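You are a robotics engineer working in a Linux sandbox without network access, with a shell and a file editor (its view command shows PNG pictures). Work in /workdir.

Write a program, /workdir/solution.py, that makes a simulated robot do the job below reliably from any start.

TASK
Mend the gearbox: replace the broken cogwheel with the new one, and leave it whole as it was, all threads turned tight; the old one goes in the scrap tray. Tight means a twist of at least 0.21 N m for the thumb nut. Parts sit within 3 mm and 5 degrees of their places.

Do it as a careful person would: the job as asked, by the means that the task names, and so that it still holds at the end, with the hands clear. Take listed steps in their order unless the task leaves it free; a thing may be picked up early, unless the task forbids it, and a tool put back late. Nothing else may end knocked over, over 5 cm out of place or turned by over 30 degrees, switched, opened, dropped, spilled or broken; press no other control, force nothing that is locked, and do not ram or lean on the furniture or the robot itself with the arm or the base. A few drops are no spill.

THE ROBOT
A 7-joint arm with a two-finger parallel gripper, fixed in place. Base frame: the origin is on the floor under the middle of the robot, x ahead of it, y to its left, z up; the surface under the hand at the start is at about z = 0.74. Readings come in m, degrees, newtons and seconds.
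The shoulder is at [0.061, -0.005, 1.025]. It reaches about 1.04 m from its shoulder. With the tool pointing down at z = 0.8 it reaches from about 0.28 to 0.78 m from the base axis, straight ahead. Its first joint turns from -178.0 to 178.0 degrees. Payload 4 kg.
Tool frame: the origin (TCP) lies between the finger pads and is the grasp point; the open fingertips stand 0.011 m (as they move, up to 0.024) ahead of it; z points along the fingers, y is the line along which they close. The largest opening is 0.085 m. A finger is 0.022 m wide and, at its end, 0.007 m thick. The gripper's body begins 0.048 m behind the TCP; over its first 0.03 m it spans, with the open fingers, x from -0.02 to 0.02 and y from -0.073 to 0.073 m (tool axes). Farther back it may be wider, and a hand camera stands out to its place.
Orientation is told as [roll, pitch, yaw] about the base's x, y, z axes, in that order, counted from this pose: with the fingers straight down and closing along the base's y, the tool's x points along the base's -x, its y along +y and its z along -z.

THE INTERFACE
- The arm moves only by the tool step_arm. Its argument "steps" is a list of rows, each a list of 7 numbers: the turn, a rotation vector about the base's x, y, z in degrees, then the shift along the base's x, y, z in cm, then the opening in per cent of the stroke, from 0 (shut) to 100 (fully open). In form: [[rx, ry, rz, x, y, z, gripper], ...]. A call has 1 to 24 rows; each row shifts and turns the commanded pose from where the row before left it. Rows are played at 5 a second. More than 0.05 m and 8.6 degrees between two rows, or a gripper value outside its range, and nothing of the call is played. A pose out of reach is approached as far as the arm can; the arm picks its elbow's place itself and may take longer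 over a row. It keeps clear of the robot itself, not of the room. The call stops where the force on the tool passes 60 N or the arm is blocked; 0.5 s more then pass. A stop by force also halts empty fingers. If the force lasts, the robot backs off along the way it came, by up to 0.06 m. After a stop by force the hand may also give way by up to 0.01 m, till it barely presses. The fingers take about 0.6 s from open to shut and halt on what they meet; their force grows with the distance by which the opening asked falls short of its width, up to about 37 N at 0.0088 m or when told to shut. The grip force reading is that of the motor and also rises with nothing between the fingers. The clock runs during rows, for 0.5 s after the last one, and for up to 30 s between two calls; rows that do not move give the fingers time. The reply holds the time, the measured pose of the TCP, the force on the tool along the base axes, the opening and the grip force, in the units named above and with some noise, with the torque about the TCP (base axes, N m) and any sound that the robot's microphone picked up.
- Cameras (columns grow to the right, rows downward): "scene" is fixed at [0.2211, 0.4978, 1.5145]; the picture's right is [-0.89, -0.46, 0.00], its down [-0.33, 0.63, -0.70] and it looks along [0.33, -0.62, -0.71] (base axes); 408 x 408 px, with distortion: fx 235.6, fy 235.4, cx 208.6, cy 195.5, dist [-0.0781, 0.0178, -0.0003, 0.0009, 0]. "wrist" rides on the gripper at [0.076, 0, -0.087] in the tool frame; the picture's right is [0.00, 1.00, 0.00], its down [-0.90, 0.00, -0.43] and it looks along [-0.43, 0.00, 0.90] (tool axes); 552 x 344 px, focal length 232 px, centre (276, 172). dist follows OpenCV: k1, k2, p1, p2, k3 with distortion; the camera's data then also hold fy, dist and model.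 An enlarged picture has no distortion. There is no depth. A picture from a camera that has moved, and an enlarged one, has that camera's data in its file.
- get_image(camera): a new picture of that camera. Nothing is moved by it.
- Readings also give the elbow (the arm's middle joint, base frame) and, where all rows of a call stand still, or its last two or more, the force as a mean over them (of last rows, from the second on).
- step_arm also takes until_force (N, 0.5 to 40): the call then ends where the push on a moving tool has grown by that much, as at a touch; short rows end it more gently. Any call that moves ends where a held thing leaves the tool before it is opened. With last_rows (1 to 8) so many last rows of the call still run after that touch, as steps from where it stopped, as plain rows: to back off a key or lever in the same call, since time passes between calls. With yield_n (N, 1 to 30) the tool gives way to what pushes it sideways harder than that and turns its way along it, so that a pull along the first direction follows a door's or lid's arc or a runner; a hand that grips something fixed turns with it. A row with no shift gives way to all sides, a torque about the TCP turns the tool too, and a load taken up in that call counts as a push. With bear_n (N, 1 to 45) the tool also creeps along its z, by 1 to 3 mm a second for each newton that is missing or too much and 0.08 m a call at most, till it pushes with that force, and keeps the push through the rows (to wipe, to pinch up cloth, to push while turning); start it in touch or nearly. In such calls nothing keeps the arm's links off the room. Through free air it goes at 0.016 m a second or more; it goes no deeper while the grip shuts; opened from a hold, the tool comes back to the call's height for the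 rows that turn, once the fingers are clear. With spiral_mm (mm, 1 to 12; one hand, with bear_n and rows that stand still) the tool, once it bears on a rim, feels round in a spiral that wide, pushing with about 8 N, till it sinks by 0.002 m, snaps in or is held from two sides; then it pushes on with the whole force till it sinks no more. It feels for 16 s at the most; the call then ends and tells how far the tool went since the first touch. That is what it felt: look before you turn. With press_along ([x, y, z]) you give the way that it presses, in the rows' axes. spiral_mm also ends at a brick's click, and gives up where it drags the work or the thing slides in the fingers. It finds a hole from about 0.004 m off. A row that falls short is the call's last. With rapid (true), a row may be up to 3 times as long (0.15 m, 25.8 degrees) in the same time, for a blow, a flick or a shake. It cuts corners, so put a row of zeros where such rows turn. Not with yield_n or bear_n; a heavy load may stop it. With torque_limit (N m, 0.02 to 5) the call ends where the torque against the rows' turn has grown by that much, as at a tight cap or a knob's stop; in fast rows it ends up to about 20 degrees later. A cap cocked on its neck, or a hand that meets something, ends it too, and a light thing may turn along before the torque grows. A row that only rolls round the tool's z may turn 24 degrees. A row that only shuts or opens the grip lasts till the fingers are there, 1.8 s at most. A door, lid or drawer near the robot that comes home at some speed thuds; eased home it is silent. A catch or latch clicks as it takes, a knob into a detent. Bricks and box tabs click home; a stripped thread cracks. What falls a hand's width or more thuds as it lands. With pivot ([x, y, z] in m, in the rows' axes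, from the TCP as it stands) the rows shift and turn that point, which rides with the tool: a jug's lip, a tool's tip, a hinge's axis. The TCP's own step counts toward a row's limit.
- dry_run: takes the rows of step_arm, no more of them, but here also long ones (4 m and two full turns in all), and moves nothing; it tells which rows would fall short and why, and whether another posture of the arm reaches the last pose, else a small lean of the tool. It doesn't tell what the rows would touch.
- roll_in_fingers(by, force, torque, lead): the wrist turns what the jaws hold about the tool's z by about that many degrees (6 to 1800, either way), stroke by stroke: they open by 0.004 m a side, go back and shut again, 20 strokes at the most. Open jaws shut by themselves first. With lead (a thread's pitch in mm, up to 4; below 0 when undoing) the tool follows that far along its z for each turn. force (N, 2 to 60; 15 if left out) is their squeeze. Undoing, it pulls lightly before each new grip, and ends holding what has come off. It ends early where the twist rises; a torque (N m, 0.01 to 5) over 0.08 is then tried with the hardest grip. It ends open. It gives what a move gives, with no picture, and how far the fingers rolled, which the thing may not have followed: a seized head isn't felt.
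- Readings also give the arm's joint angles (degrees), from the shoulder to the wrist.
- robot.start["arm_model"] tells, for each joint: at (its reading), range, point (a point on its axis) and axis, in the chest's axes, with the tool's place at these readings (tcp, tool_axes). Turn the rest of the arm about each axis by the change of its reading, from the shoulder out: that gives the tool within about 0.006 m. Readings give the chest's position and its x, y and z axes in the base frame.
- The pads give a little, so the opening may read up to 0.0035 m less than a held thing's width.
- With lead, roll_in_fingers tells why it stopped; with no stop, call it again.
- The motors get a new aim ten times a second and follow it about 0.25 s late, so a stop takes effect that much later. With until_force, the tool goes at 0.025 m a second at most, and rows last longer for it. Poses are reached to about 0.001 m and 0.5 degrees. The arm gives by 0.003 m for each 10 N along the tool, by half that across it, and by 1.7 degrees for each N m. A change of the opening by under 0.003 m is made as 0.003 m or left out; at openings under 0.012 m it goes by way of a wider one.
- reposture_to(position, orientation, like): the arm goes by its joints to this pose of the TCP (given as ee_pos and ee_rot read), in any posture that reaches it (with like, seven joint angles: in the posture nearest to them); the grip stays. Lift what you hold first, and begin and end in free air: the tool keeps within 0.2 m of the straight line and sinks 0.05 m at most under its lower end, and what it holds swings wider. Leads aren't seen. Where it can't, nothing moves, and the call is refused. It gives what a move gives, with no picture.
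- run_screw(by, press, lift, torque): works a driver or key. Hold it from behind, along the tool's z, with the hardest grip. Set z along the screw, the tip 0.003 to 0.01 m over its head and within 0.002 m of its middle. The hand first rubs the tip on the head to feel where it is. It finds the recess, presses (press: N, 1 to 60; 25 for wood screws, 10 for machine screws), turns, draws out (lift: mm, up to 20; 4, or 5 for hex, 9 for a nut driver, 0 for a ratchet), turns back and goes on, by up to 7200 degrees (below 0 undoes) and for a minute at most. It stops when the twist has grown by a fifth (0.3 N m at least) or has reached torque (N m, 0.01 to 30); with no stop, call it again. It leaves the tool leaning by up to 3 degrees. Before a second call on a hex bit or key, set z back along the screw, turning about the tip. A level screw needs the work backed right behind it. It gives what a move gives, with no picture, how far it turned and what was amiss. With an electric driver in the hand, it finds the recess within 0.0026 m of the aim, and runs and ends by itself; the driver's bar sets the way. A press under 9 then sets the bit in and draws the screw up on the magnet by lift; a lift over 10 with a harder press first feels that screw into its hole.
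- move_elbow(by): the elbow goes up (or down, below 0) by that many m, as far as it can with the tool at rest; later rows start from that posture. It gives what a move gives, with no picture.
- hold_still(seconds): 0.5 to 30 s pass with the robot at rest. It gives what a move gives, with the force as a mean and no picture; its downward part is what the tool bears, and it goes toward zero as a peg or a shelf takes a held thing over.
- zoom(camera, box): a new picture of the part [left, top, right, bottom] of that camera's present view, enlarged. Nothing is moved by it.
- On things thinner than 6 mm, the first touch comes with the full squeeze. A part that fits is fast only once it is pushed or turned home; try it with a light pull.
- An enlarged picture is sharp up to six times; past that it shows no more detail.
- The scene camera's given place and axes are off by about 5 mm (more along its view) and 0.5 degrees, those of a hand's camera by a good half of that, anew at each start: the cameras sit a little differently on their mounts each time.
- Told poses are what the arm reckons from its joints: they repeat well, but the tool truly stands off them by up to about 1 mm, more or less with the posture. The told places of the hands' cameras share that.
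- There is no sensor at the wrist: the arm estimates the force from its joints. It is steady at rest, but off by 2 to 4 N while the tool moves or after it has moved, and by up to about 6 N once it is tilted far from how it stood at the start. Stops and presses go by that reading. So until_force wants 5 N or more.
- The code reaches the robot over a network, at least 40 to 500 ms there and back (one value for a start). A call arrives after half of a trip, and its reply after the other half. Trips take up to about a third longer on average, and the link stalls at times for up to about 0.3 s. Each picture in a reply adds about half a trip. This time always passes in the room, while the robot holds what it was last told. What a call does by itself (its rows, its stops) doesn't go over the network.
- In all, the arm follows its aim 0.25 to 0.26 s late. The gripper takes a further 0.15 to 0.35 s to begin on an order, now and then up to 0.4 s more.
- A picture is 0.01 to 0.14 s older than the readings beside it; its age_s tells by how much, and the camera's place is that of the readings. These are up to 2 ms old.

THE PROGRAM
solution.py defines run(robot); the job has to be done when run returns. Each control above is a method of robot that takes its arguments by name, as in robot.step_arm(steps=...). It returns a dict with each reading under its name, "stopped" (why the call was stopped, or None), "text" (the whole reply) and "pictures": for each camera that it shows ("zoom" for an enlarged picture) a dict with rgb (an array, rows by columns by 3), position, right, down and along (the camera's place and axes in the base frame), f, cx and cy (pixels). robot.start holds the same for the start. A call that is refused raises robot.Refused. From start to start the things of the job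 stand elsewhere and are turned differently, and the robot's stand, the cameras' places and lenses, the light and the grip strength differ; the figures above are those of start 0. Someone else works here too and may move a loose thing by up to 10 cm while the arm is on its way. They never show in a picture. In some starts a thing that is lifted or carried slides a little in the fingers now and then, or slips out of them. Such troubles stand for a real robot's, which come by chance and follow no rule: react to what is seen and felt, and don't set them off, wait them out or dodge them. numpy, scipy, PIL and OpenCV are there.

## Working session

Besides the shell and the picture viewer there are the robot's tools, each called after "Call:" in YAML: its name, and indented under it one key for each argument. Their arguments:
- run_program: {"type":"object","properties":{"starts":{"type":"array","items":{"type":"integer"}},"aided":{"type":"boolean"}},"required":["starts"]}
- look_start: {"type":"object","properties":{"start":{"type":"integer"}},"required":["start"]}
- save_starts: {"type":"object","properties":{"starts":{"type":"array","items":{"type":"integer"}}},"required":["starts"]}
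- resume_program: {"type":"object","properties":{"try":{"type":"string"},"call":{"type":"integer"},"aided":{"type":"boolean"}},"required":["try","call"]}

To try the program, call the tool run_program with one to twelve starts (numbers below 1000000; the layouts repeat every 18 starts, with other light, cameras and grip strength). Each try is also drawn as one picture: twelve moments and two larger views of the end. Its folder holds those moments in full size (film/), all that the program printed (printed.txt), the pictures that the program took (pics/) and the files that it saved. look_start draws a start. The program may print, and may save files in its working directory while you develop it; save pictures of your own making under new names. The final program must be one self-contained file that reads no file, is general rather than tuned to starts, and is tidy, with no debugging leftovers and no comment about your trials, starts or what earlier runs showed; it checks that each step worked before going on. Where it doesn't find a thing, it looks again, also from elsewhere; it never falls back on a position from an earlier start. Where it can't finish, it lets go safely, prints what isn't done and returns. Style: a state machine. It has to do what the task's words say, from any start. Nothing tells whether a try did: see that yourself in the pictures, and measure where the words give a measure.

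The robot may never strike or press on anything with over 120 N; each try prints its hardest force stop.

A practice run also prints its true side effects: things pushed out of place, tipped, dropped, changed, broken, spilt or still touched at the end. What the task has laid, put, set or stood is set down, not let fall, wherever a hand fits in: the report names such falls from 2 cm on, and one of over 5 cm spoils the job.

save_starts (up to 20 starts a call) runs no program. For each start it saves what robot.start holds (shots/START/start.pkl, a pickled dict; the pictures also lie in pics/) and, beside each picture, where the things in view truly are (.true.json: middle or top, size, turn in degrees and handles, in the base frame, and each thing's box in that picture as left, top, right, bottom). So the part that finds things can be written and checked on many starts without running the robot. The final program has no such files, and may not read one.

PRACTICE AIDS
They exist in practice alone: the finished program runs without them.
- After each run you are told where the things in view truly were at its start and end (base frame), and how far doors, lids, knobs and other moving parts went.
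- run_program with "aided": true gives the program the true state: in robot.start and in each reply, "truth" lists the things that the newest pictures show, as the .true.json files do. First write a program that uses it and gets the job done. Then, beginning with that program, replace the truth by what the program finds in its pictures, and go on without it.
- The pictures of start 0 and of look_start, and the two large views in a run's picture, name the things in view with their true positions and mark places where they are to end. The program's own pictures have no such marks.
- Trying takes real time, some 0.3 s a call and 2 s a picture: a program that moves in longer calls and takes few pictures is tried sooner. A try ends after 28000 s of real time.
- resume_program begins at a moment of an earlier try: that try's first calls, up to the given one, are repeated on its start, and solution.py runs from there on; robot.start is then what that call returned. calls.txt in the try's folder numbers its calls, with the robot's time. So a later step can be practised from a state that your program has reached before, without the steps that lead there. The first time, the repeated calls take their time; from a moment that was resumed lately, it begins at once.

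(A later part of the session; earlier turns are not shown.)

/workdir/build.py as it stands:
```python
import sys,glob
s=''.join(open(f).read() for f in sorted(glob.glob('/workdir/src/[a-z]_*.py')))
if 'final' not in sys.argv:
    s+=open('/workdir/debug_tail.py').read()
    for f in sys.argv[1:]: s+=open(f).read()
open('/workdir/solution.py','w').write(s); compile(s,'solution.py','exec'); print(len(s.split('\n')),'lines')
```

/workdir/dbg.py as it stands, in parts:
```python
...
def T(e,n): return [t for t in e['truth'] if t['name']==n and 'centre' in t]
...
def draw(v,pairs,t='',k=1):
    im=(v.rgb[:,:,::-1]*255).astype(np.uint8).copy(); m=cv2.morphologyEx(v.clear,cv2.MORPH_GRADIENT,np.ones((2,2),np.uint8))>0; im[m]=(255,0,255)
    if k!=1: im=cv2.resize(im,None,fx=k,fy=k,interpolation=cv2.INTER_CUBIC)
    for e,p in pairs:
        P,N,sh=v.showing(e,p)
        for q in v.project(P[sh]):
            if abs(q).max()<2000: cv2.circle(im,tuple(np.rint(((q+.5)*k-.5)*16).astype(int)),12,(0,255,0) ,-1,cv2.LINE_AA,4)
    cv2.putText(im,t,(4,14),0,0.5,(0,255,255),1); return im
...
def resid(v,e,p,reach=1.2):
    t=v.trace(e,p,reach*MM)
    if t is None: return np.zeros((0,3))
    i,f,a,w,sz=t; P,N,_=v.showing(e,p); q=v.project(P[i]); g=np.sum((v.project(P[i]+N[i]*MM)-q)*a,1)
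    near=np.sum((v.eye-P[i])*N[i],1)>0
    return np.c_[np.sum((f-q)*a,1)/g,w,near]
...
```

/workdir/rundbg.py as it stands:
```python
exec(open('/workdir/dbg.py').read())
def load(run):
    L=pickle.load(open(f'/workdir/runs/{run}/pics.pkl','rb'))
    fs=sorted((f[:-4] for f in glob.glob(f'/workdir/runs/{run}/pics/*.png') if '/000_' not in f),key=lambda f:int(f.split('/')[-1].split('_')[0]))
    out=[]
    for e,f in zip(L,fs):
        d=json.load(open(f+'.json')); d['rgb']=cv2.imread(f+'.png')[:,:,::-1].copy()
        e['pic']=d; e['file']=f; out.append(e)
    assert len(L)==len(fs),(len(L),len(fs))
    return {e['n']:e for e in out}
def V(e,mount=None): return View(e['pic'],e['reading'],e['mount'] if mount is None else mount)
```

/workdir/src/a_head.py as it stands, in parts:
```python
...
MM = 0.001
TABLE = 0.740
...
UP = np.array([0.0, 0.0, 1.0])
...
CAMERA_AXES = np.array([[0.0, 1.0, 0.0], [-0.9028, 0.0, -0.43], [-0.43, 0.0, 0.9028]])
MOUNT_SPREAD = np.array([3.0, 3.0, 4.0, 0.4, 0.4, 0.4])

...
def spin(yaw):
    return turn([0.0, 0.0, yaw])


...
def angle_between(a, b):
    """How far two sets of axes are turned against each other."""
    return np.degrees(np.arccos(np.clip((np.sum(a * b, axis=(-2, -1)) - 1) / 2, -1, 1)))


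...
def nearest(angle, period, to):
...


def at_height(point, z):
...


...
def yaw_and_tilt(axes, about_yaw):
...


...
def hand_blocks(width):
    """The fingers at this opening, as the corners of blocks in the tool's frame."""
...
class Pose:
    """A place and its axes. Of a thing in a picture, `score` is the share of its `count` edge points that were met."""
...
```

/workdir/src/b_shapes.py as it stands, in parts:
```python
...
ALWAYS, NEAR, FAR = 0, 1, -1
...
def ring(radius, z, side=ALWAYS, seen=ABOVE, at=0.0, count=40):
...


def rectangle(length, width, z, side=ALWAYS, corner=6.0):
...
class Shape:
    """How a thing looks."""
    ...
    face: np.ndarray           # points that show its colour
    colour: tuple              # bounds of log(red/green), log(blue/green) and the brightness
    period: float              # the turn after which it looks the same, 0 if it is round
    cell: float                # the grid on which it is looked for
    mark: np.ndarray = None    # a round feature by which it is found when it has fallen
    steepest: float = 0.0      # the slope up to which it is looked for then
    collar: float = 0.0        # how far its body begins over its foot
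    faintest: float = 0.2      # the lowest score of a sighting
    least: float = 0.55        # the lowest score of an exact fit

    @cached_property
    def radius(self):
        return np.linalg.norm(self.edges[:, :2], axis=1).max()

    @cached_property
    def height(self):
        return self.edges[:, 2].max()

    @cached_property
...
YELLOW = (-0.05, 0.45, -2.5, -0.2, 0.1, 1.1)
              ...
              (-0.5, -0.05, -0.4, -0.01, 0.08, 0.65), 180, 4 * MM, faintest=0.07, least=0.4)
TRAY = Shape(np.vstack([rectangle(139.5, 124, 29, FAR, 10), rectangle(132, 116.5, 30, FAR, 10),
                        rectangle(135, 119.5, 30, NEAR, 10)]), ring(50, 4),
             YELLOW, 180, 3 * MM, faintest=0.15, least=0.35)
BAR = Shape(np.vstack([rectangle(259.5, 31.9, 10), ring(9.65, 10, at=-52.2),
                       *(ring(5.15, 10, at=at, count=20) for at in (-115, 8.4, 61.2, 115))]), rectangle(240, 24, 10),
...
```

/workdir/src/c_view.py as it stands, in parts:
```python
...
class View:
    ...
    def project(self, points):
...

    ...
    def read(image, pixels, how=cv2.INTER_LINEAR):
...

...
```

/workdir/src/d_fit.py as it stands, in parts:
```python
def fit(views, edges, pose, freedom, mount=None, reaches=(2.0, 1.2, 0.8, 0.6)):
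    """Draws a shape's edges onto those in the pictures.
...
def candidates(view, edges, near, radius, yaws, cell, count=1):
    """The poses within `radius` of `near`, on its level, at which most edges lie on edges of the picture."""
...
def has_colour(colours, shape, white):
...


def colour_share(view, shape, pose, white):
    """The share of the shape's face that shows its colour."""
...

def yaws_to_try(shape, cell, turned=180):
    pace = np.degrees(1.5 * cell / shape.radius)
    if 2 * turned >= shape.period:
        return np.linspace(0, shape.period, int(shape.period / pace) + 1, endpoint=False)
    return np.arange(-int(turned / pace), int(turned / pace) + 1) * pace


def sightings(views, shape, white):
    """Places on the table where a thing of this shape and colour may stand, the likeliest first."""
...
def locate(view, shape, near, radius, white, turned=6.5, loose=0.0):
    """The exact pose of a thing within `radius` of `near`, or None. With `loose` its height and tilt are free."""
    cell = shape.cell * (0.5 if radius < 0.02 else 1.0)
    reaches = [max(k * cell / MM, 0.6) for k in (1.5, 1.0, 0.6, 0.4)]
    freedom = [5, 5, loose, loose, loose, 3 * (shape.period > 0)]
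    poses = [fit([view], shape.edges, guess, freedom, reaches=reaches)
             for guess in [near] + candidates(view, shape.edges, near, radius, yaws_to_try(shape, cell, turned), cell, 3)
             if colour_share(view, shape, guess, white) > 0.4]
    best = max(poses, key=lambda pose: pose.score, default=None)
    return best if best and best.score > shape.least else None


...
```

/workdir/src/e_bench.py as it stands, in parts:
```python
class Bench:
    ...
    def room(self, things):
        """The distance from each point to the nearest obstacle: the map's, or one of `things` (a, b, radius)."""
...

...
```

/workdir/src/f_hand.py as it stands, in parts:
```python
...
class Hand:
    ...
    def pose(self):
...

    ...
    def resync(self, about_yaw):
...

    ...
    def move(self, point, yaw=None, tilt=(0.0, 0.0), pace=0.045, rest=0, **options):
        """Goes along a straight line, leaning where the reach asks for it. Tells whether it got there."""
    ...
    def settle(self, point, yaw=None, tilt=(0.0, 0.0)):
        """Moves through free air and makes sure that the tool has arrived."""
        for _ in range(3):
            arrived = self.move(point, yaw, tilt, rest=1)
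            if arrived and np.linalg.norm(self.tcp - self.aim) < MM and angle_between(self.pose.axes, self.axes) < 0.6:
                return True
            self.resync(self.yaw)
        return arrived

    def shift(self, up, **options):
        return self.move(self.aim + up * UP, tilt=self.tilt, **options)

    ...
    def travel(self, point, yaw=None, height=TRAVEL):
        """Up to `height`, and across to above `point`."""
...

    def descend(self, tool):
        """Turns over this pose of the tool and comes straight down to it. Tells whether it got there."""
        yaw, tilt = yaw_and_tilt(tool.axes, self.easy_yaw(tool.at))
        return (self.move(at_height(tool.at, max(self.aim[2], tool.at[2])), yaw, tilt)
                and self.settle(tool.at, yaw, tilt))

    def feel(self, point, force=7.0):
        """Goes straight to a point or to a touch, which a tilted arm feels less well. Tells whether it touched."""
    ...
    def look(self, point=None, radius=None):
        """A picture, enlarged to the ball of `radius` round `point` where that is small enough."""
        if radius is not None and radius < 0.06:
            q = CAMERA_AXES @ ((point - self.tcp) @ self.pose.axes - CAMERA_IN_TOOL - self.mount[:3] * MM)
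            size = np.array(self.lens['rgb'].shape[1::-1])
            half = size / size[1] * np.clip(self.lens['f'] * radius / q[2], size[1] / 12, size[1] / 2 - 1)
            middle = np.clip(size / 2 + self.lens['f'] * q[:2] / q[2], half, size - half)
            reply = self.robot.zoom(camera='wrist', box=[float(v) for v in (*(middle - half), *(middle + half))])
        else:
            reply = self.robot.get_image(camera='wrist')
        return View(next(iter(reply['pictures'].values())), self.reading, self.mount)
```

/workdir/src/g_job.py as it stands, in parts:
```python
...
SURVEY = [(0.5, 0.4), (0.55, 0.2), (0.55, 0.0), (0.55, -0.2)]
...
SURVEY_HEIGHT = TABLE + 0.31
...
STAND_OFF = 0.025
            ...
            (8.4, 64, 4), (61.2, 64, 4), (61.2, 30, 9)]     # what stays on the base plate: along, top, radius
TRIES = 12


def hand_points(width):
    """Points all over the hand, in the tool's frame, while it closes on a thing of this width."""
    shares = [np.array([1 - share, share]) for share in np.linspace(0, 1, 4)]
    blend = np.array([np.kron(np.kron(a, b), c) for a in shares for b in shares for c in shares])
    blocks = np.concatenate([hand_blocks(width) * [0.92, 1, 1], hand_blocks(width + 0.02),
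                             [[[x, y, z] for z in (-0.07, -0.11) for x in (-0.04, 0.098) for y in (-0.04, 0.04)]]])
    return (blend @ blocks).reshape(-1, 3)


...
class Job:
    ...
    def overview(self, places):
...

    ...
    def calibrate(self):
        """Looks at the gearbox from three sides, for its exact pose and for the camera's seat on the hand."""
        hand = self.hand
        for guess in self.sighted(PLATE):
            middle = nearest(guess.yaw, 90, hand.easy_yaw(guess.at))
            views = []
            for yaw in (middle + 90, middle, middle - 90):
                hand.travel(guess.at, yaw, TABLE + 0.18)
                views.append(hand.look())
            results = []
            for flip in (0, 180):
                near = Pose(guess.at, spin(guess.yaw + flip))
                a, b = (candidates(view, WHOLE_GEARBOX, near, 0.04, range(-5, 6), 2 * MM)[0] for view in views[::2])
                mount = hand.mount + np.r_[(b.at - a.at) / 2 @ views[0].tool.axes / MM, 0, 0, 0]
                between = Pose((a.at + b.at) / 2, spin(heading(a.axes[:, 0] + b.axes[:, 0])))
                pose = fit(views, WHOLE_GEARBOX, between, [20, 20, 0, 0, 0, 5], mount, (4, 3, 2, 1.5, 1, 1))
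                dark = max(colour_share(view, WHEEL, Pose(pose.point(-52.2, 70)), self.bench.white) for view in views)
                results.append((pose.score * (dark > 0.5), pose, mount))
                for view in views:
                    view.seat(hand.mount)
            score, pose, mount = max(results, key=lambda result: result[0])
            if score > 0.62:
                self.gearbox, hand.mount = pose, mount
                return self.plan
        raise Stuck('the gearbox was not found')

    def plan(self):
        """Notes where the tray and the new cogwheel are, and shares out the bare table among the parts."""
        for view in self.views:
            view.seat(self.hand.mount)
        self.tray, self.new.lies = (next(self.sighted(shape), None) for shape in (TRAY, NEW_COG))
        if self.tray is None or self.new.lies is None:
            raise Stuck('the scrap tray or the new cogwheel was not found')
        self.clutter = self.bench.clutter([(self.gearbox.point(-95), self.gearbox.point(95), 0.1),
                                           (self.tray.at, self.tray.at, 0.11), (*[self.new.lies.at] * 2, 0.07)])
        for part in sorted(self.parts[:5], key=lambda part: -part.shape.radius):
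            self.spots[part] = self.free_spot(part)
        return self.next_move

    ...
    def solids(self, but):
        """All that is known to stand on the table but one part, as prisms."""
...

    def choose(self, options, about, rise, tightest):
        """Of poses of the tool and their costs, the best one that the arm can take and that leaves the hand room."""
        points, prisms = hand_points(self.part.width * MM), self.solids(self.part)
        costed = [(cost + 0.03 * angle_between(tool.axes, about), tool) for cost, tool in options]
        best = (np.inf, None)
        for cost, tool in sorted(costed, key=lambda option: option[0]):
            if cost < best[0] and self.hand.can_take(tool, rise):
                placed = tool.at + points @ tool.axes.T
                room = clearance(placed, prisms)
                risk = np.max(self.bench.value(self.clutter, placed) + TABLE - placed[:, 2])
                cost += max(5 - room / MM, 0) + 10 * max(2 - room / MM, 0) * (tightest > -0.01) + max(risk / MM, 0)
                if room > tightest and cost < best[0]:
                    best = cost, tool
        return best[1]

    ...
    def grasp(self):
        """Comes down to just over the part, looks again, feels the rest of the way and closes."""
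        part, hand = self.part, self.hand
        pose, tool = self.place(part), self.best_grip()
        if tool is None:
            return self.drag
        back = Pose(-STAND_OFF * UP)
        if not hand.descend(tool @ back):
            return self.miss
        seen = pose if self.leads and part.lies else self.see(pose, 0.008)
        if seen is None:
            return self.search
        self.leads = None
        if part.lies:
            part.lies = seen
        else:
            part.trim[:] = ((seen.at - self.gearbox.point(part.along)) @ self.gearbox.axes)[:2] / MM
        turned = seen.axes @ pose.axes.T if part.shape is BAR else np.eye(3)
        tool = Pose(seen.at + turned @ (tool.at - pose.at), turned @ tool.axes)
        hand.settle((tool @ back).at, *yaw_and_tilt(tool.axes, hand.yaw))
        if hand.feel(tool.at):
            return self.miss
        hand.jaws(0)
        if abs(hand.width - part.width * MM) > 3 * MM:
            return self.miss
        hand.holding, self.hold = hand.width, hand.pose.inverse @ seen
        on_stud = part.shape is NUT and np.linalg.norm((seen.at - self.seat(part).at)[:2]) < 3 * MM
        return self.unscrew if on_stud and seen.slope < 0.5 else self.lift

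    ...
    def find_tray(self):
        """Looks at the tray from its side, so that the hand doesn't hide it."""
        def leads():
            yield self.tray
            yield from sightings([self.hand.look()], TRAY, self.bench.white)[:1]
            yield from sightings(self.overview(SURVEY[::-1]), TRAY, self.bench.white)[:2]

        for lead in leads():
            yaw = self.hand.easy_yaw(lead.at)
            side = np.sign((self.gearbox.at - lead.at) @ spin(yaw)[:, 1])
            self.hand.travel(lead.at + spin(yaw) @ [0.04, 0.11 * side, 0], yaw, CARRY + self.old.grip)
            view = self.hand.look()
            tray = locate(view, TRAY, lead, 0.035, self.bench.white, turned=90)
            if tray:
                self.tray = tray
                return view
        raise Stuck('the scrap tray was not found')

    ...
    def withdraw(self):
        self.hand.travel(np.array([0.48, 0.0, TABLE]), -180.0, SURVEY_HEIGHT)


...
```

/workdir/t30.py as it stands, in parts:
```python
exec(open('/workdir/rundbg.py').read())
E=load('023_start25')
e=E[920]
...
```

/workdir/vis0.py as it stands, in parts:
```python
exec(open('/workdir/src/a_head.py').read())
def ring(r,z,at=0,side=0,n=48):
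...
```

View /workdir/v/a.png

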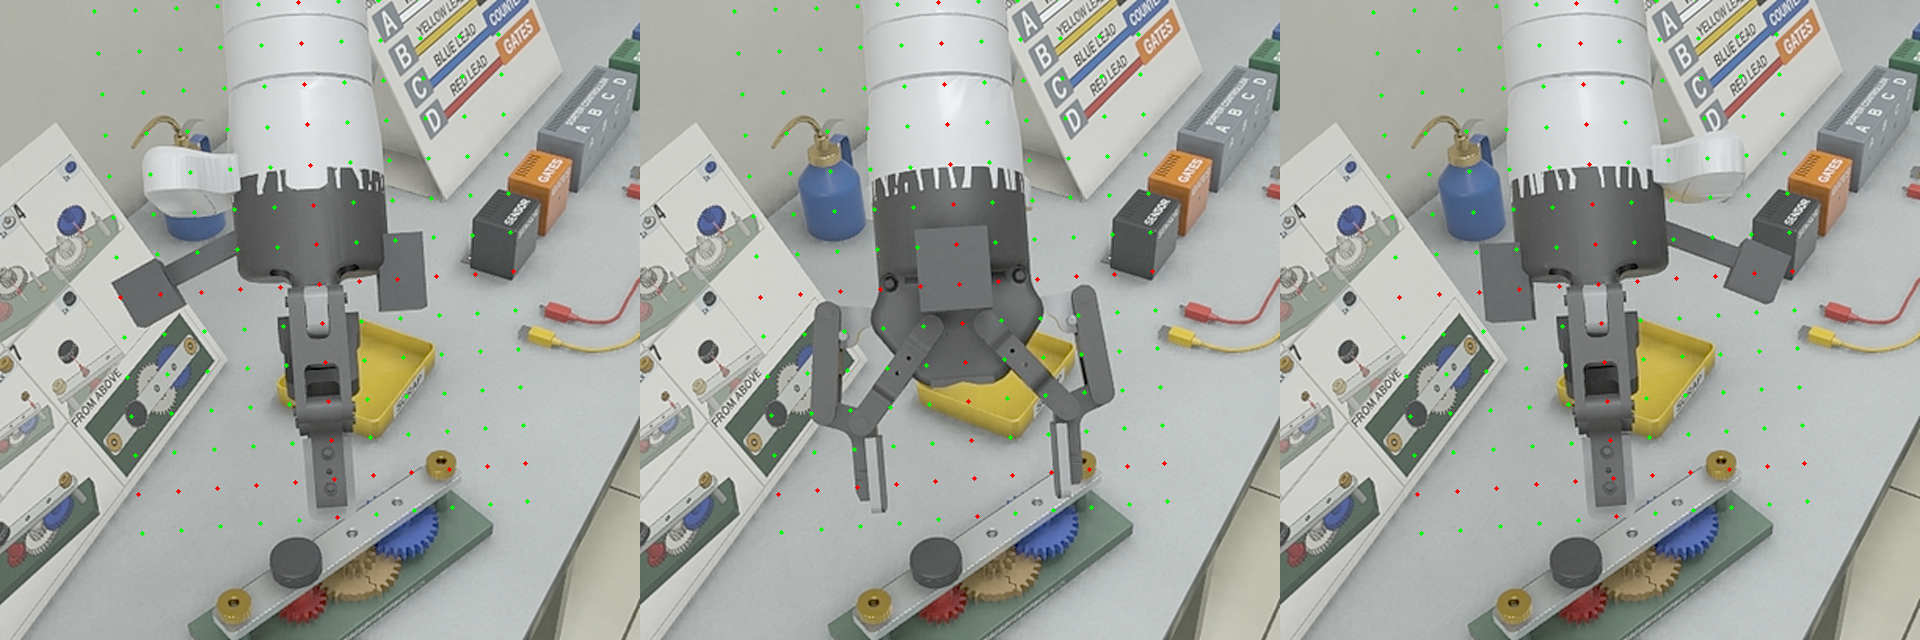

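```bash
cd /workdir && cat > t32.py <<'E'
exec(open('/workdir/rundbg.py').read())
import sys
ims=[]
for run in ['021_start13','021_start14','021_start15','021_start16','023_start24','023_start25']:
    E=load(run)
    es=[e for e in E.values() if e['state'] in('scrap','inspect') and e['kind']=='get_image' and T(e,'scrap tray')+[t for t in e['truth'] if t['name']=='scrap tray']]
    for e in es[:2]:
        t=[t for t in e['truth'] if t['name']=='scrap tray']
        if not ims: print(t)
        c=[q for q in t if 'top' in q or 'centre' in q][0]; c=c.get('top') or c.get('centre')
        v=V(e); true=Pose([c[0],c[1],TABLE],spin(t[0]['yaw']))
        p=locate(v,replace(TRAY,least=0),Pose(true.at+[.005,.005,0],true.axes),0.035,e['white'],turned=90)
        print(run,e['n'],e['state'],((p.at-true.at)*1000).round(1),round(p.yaw),round(p.score,2))
        im=draw(v,[(TRAY.edges,true)],f'{run} {e["n"]}',2)
        q=(v.project(true.at)*2).astype(int); x0=int(np.clip(q[0]-320,0,1104-640)); y0=int(np.clip(q[1]-220,0,688-440))
        ims.append(im[y0:y0+440,x0:x0+640])
cv2.imwrite('v/a.png',np.vstack([np.hstack(ims[i:i+3]) for i in range(0,9,3)]))
E
python3 t32.py
```

```text
[{'name': 'scrap tray', 'top': [0.658, -0.22, 0.744], 'size': [0.13, 0.116], 'yaw': -90.0}, {'name': 'scrap tray', 'centre': [0.658, -0.22, 0.755], 'size': [0.14, 0.125, 0.03], 'yaw': -90.0, 'tilt': 0, 'foot_top_z': [0.74, 0.77]}]
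021_start13 234 scrap [2.8 5.2 0. ] -90 0.42
021_start13 246 scrap [ 1.7 -0.1  0. ] 89 0.48
021_start14 243 scrap [-5.4 -1.   0. ] -179 0.48
021_start14 256 scrap [4.9 6.1 0. ] -179 0.37
021_start15 229 scrap [3.2 2.3 0. ] -90 0.49
021_start15 241 scrap [3.  2.1 0. ] -90 0.49
021_start16 231 scrap [2.6 0.6 0. ] -90 0.63
021_start16 242 scrap [3.  0.5 0. ] -90 0.71
023_start24 1329 inspect [ 3.  -0.8  0. ] -90 0.74
023_start24 1364 scrap [ 2.6 -0.9  0. ] -90 0.72
023_start25 440 scrap [ 5.8 10.   0. ] 0 0.52
023_start25 451 scrap [ 2.8 -1.1  0. ] -90 0.51
```

View /workdir/v/a.png

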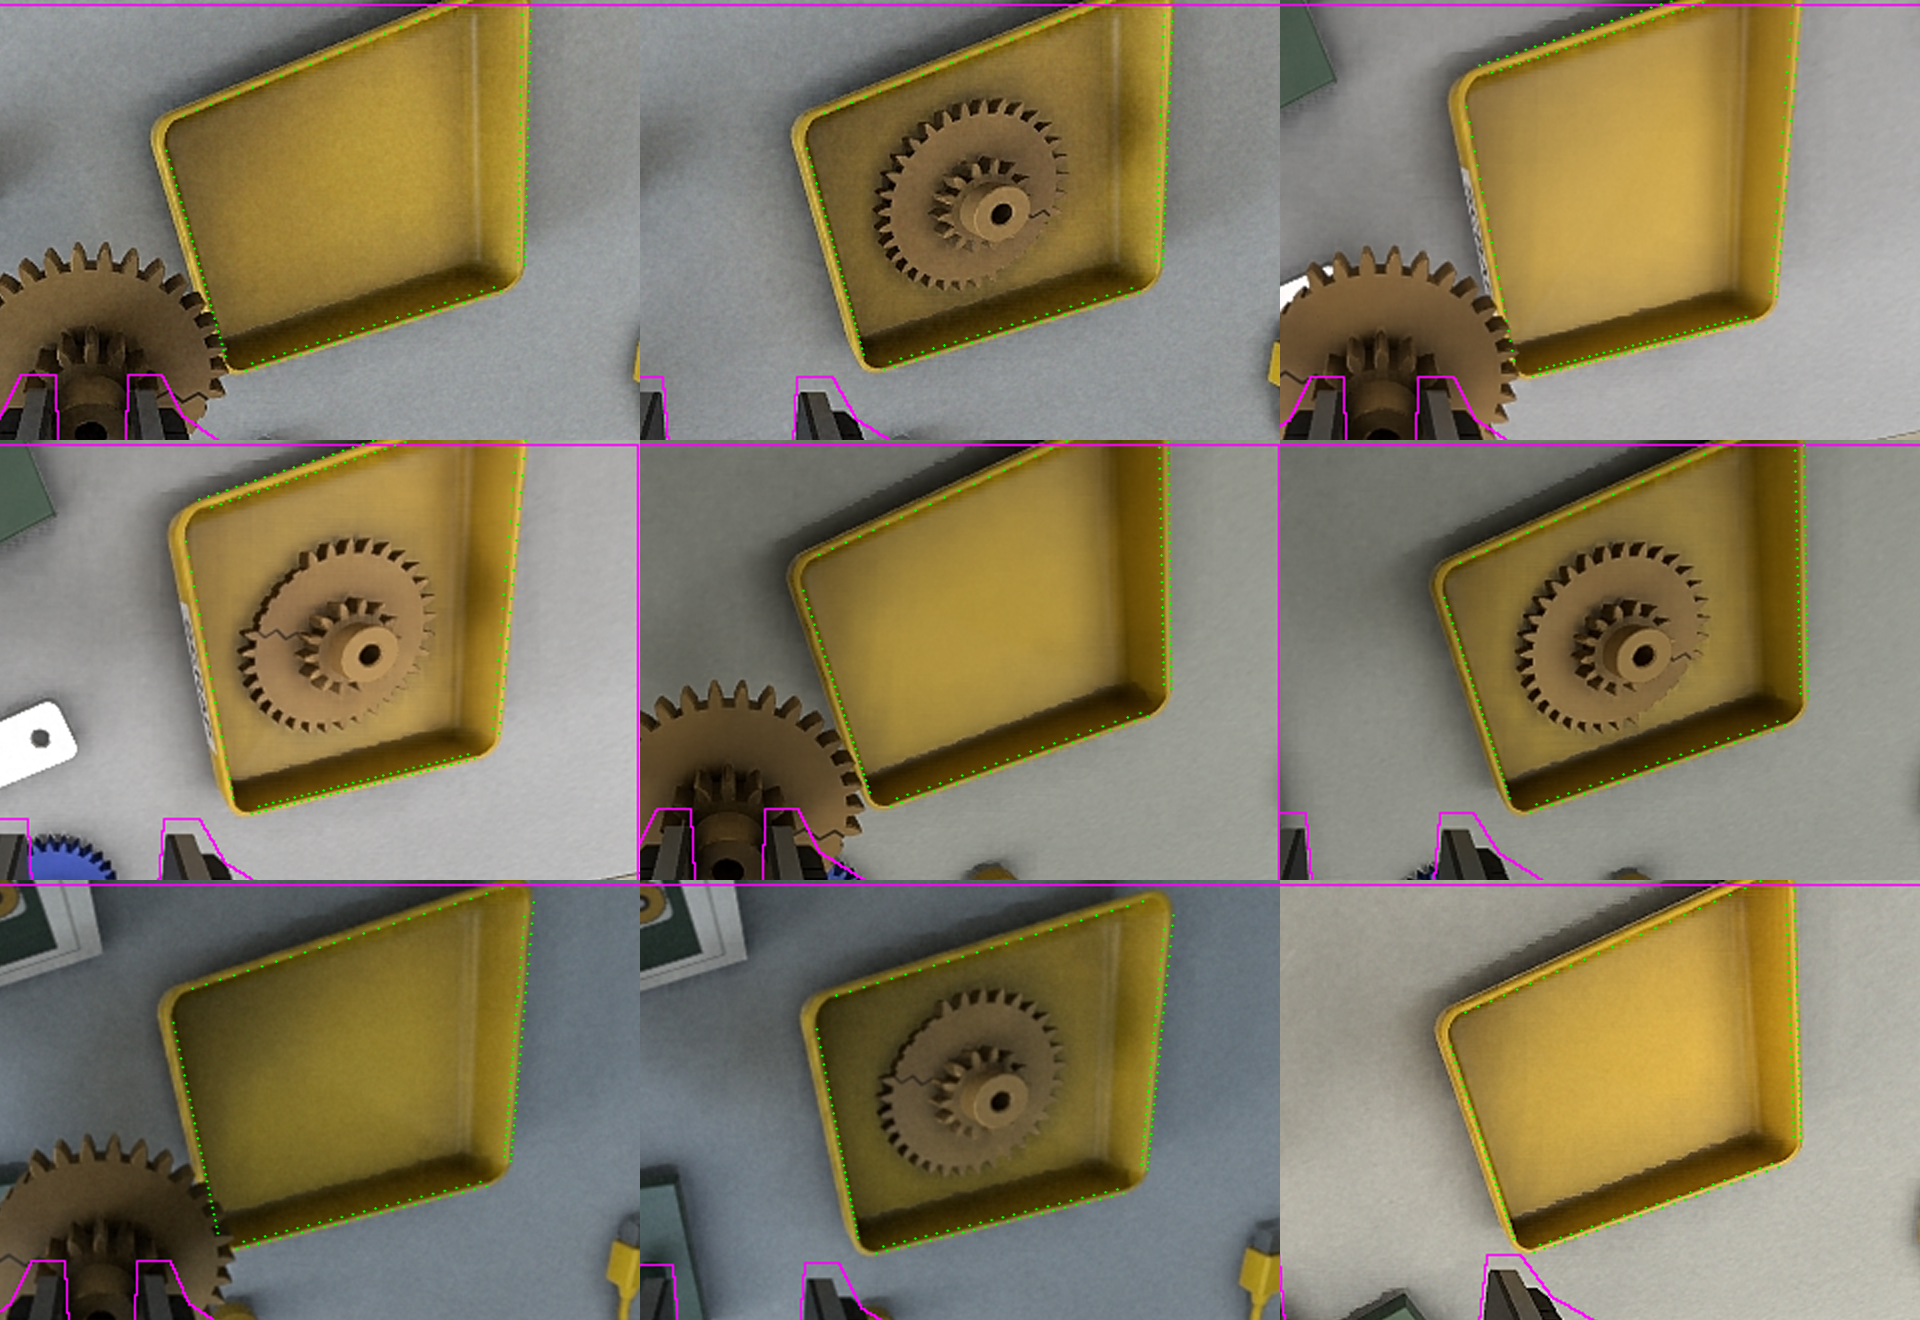

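```bash
cd /workdir && cat > t33.py <<'E'
exec(open('/workdir/rundbg.py').read())
import sys,os
items=[]
for run in sorted(os.listdir('runs')):
    if not os.path.exists(f'runs/{run}/pics.pkl') or int(run[:3])<12: continue
    try: E=load(run)
    except Exception as ex: continue
    es=[e for e in E.values() if e.get('state') in('scrap','inspect') and e['kind']=='get_image' and e['truth'] and T(e,'scrap tray') and e.get('white') is not None]
    for e in es[:2]:
        t=T(e,'scrap tray')[0]; true=Pose([*t['centre'][:2],TABLE],spin(t['yaw']))
        if np.linalg.norm(np.array(e['reading']['ee_pos'])[:2]-true.at[:2])<0.14: items.append((run,e,true))
print(len(items))
pickle.dump([(r,e,t.at,t.axes) for r,e,t in items],open('tray_items.pkl','wb'))
E
python3 t33.py; cat > t34.py <<'E'
exec(open('/workdir/rundbg.py').read())
items=[(r,e,Pose(a,b)) for r,e,a,b in pickle.load(open('tray_items.pkl','rb'))]
def sil(v,white):
    o=copy(v); m=has_colour(v.smooth,TRAY,white).astype(np.float32)
    o.rgb=o.smooth=np.dstack([cv2.GaussianBlur(m,(0,0),1.0)]*3)*0.3
    return o
for name,ed in (('far',rectangle(140,125,29,FAR,10)),('near0',rectangle(135,120,0,NEAR,10))):
    R=[]
    for run,e,true in items:
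        v=sil(V(e),e['white']); r=resid(v,ed,true,5); r=r[r[:,1]>.5]
        if len(r): R.append(np.median(r[:,0]))
    print(name,np.round(np.percentile(R,[5,25,50,75,95]),1))
E
python3 t34.py
```

```text
40
far [0.2 0.6 0.9 1.1 1.7]
near0 [0.7 2.3 2.6 3.2 3.6]
```

```bash
cd /workdir && cat > t34.py <<'E'
exec(open('/workdir/rundbg.py').read())
items=[(r,e,Pose(a,b)) for r,e,a,b in pickle.load(open('tray_items.pkl','rb'))]
def sil(v,white):
    o=copy(v); m=has_colour(v.smooth,TRAY,white)
    o.rgb=np.where(m[...,None],np.float32([0.7,0.55,0.1]),white.astype(np.float32)); o.smooth=cv2.GaussianBlur(o.rgb,(0,0),0.8)
    return o
new=replace(TRAY,edges=np.vstack([rectangle(141.5,126.5,29,FAR,10),rectangle(140,125,0,NEAR,10)]),least=0)
for name,sh,f in (('old',replace(TRAY,least=0),lambda v,w:v),('outer',new,lambda v,w:v),('sil',new,sil)):
    out=[]
    for run,e,true in items:
        v=f(V(e),e['white'])
        p=locate(v,sh,Pose(true.at+[.01,.01,0],spin(true.yaw+7)),0.035,e['white'],turned=90)
        out.append((np.linalg.norm(p.at-true.at)*1000,abs(nearest(p.yaw-true.yaw,180,0)),p.score))
    o=np.array(out); print(name,'err',np.percentile(o[:,0],[50,90,100]).round(1),'yaw',np.percentile(o[:,1],[50,90,100]).round(1),'score',np.percentile(o[:,2],[0,10,50]).round(2))
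E
python3 t34.py; ls shots | wc -l; ls *.py
```

```text
old err [ 2.6 13.1 14.7] yaw [ 0.5 89.7 90. ] score [0.4  0.42 0.5 ]
outer err [ 3.3  9.6 18.2] yaw [ 0.3  3.9 90. ] score [0.42 0.5  0.56]
sil err [0.7 1.6 1.9] yaw [0.1 0.3 0.6] score [0.66 0.72 0.84]
18
brief.py
brief2.py
build.py
collect.py
dbg.py
debug_tail.py
drops.py
exp1.py
exp_drop.py
exp_hand.py
held.py
kin.py
lib0.py
lib1.py
mont.py
rundbg.py
sheet.py
solution.py
t1.py
t10.py
t11.py
t12.py
t13.py
t14.py
t15.py
t16.py
t17.py
t18.py
t19.py
t2.py
t20.py
t3.py
t30.py
t31.py
t32.py
t33.py
t34.py
t4.py
t5.py
t6.py
t7.py
t8.py
t9.py
util.py
vis0.py
```

```bash
cd /workdir && cp -r src src_v2 && python3 - <<'E'
import re
def sub(f,a,b,n=1):
    s=open(f).read(); assert s.count(a)==n,(f,a,s.count(a)); open(f,'w').write(s.replace(a,b))
B,C,D,F,G=[f'src/{x}.py' for x in ('b_shapes','c_view','d_fit','f_hand','g_job')]
sub(B,"""    least: float = 0.55        # the lowest score of an exact fit
""","""    least: float = 0.55        # the lowest score of an exact fit
    plain: bool = False        # whether it is known by its silhouette alone
""")
sub(B,"""TRAY = Shape(np.vstack([rectangle(139.5, 124, 29, FAR, 10), rectangle(132, 116.5, 30, FAR, 10),
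                        rectangle(135, 119.5, 30, NEAR, 10)]), ring(50, 4),
             YELLOW, 180, 3 * MM, faintest=0.15, least=0.35)
""","""TRAY = Shape(np.vstack([rectangle(141.5, 126.5, 29, FAR, 10), rectangle(140, 125, 0, NEAR, 10)]), ring(50, 4),
             YELLOW, 180, 3 * MM, faintest=0.15, least=0.45, plain=True)
""")
sub(D,"""def yaws_to_try(""","""def silhouette(view, shape, white):
    \"\"\"The picture in two tones: the shape's colour, and that of the table.\"\"\"
    tone = np.exp([np.mean(shape.colour[:2]), 0, np.mean(shape.colour[2:4])])
    other = copy(view)
    other.rgb = np.where(has_colour(view.smooth, shape, white)[..., None], tone * white, white).astype(np.float32)
    other.smooth = cv2.GaussianBlur(other.rgb, (0, 0), 0.8)
    return other


def yaws_to_try(""")
sub(D,"""    for view in views:
        below = Pose(""","""    for view in views:
        view = silhouette(view, shape, white) if shape.plain else view
        below = Pose(""")
sub(D,"""    cell = shape.cell * (0.5 if radius < 0.02 else 1.0)
    reaches = [max(k * cell / MM, 0.6) for k in (1.5, 1.0, 0.6, 0.4)]
    freedom = [5, 5, loose, loose, loose, 3 * (shape.period > 0)]
    poses = [fit([view], shape.edges, guess, freedom, reaches=reaches)
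             for guess in [near] + candidates(view, shape.edges, near, radius, yaws_to_try(shape, cell, turned), cell, 3)
             if colour_share(view, shape, guess, white) > 0.4]
""","""    view = silhouette(view, shape, white) if shape.plain else view
    cell = shape.cell * (0.5 if radius < 0.02 else 1.0)
    reaches = [max(k * cell / MM, 0.6) for k in (1.5, 1.0, 0.6, 0.4)]
    freedom = [5, 5, loose, loose, loose, 3 * (shape.period > 0)]
    guesses = [near, *candidates(view, shape.edges, near, radius, yaws_to_try(shape, cell, turned), cell, 3)]
    poses = [fit([view], shape.edges, guess, freedom, reaches=reaches)
             for guess in guesses if colour_share(view, shape, guess, white) > 0.4]
""")
# hand
sub(F,"""            if arrived and np.linalg.norm(self.tcp - self.aim) < MM and angle_between(self.pose.axes, self.axes) < 0.6:
                return True
            self.resync(self.yaw)
        return arrived
""","""            if arrived and np.linalg.norm(self.tcp - self.aim) < MM and angle_between(self.pose.axes, self.axes) < 0.6:
                return True
            self.resync(self.yaw)
            if np.linalg.norm(self.reading['wrist_force']) > BUMP:
                return False
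        return arrived
""")
sub(F,"""                and self.settle(tool.at, yaw, tilt))
""","""                and self.move(tool.at, yaw, tilt, pace=0.01, until_force=BUMP) and self.settle(tool.at, yaw, tilt))
""")
sub('src/a_head.py',"""MOUNT_SPREAD =""","""BUMP = 15.0    # N; more than this is a real touch, however the arm stands
MOUNT_SPREAD =""")
sub(G,"""    blocks = np.concatenate([hand_blocks(width) * [0.92, 1, 1], hand_blocks(width + 0.02),
                             [[[x, y, z] for z in (-0.07, -0.11) for x in (-0.04, 0.098) for y in (-0.04, 0.04)]]])
    return (blend @ blocks).reshape(-1, 3)
""","""    fingers = np.concatenate([hand_blocks(width) * [0.92, 1, 1], hand_blocks(width + 0.02)])
    body = [[[x * MM, y * MM, z * MM] for z in zs for x in xs for y in (-half, half)] for xs, half, zs in HAND_BODY]
    return (blend @ np.concatenate([fingers, body])).reshape(-1, 3)
""")
sub(G,"""TRIES = 12
""","""HAND_BODY = [((-56, -20), 21, (-80, -125)), ((60, 104), 21, (-76, -120)), ((-21, 21), 73, (-50, -105)),
             ((-40, 40), 40, (-98, -170))]                  # blocks behind the fingers: x, half the width, z
TRIES = 12
""")
sub(G,"""    def choose(self, options, about, rise, tightest):
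        \"\"\"Of poses of the tool and their costs, the best one that the arm can take and that leaves the hand room.\"\"\"
        points, prisms = hand_points(self.part.width * MM), self.solids(self.part)
""","""    def choose(self, options, about, rise, tightest):
        \"\"\"Of poses of the tool and their costs, the best one that the arm can take and that leaves the hand room.\"\"\"
        points, prisms = hand_points(self.part.width * MM), self.solids(self.part)
        points = np.vstack([points, points[::3] - STAND_OFF * UP])
""")
sub(G,"""        hand.settle((tool @ back).at, *yaw_and_tilt(tool.axes, hand.yaw))
        if hand.feel(tool.at):
""","""        if not hand.settle((tool @ back).at, *yaw_and_tilt(tool.axes, hand.yaw)) or hand.feel(tool.at):
""")
sub(G,"""        def leads():
            yield self.tray
            yield from sightings([self.hand.look()], TRAY, self.bench.white)[:1]
            yield from sightings(self.overview(SURVEY[::-1]), TRAY, self.bench.white)[:2]
""","""        def leads():
            yield self.tray
            yield from sightings([self.hand.look()], TRAY, self.bench.white)[:1]
            yield from sightings(self.overview(SURVEY[::-1]), TRAY, self.bench.white)[:2]
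""")
sub(G,"spin(yaw) @ [0.04, 0.11 * side, 0]","spin(yaw) @ [0.025, 0.11 * side, 0]")
E
grep -n "tightest" src/g_job.py; cat > t35.py <<'E'
exec(open('/workdir/rundbg.py').read())
import os
for run in sorted(os.listdir('runs')):
    if not os.path.exists(f'runs/{run}/pics.pkl') or int(run[:3])<12: continue
    try: E=load(run)
    except Exception as ex: continue
    es=list(E.values()); sv=[e for e in es if e.get('state')=='survey']; later=[e for e in es if e.get('white') is not None]
    tr=[T(e,'scrap tray') for e in sv if e['truth'] and T(e,'scrap tray')]
    if not sv or not tr: continue
    s=sightings([V(e,later[-1]['mount']) for e in sv],TRAY,later[0]['white'])
    print(run,[(round(float(np.linalg.norm(p.at[:2]-tr[0][0]['centre'][:2]))*1000),round(float(p.score),2)) for p in s[:3]])
E
python3 t35.py
```

```text
234:    def choose(self, options, about, rise, tightest):
245:                cost += max(5 - room / MM, 0) + 10 * max(2 - room / MM, 0) * (tightest > -0.01) + max(risk / MM, 0)
246:                if room > tightest and cost < best[0]:
017_start0 [(2, 0.56), (44, 0.19)]
017_start11 [(4, 0.48)]
017_start17 [(7, 0.44)]
017_start3 [(5, 0.46)]
019_start1 [(3, 0.46)]
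019_start10 [(1, 0.45)]
019_start100 [(1, 0.44)]
019_start12 [(4, 0.48)]
019_start17 [(1, 0.44)]
019_start2 [(2, 0.34)]
019_start4 [(2, 0.35)]
019_start5 [(2, 0.36)]
019_start6 [(0, 0.47)]
019_start7 [(1, 0.48)]
019_start8 [(3, 0.44)]
019_start9 [(2, 0.48)]
020_start18 [(3, 0.48)]
020_start19 [(3, 0.47)]
020_start24 [(1, 0.46)]
020_start25 [(3, 0.47)]
020_start27 [(1, 0.49)]
020_start30 [(3, 0.48)]
020_start31 [(3, 0.48)]
020_start32 [(2, 0.47)]
021_start13 [(1, 0.48), (44, 0.18)]
021_start14 [(3, 0.47)]
021_start15 [(2, 0.55), (45, 0.18)]
021_start16 [(3, 0.47)]
022_start18 [(2, 0.48)]
022_start19 [(3, 0.47)]
022_start24 [(1, 0.46)]
022_start25 [(3, 0.47)]
023_start18 [(2, 0.48)]
023_start19 [(3, 0.47)]
023_start24 [(1, 0.47)]
023_start25 [(3, 0.48)]
```

```bash
cd /workdir && python3 - <<'E'
def sub(f,a,b,n=1):
    s=open(f).read(); assert s.count(a)==n,(f,a,s.count(a)); open(f,'w').write(s.replace(a,b))
G='src/g_job.py'
sub(G,"cost += max(5 - room / MM, 0) + 10 * max(2 - room / MM, 0) * (tightest > -0.01) + max(risk / MM, 0)","cost += max(5 - room / MM, 0) + 10 * max(2 - (room - tightest) / MM, 0) + max(risk / MM, 0)")
sub(G,"""        self.hand.travel(np.array([0.48, 0.0, TABLE]), -180.0, SURVEY_HEIGHT)""","""        self.hand.travel(at_height(SURVEY[2], TABLE), -90.0, SURVEY_HEIGHT)""")
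E
python3 build.py
```

```text
1590 lines
```

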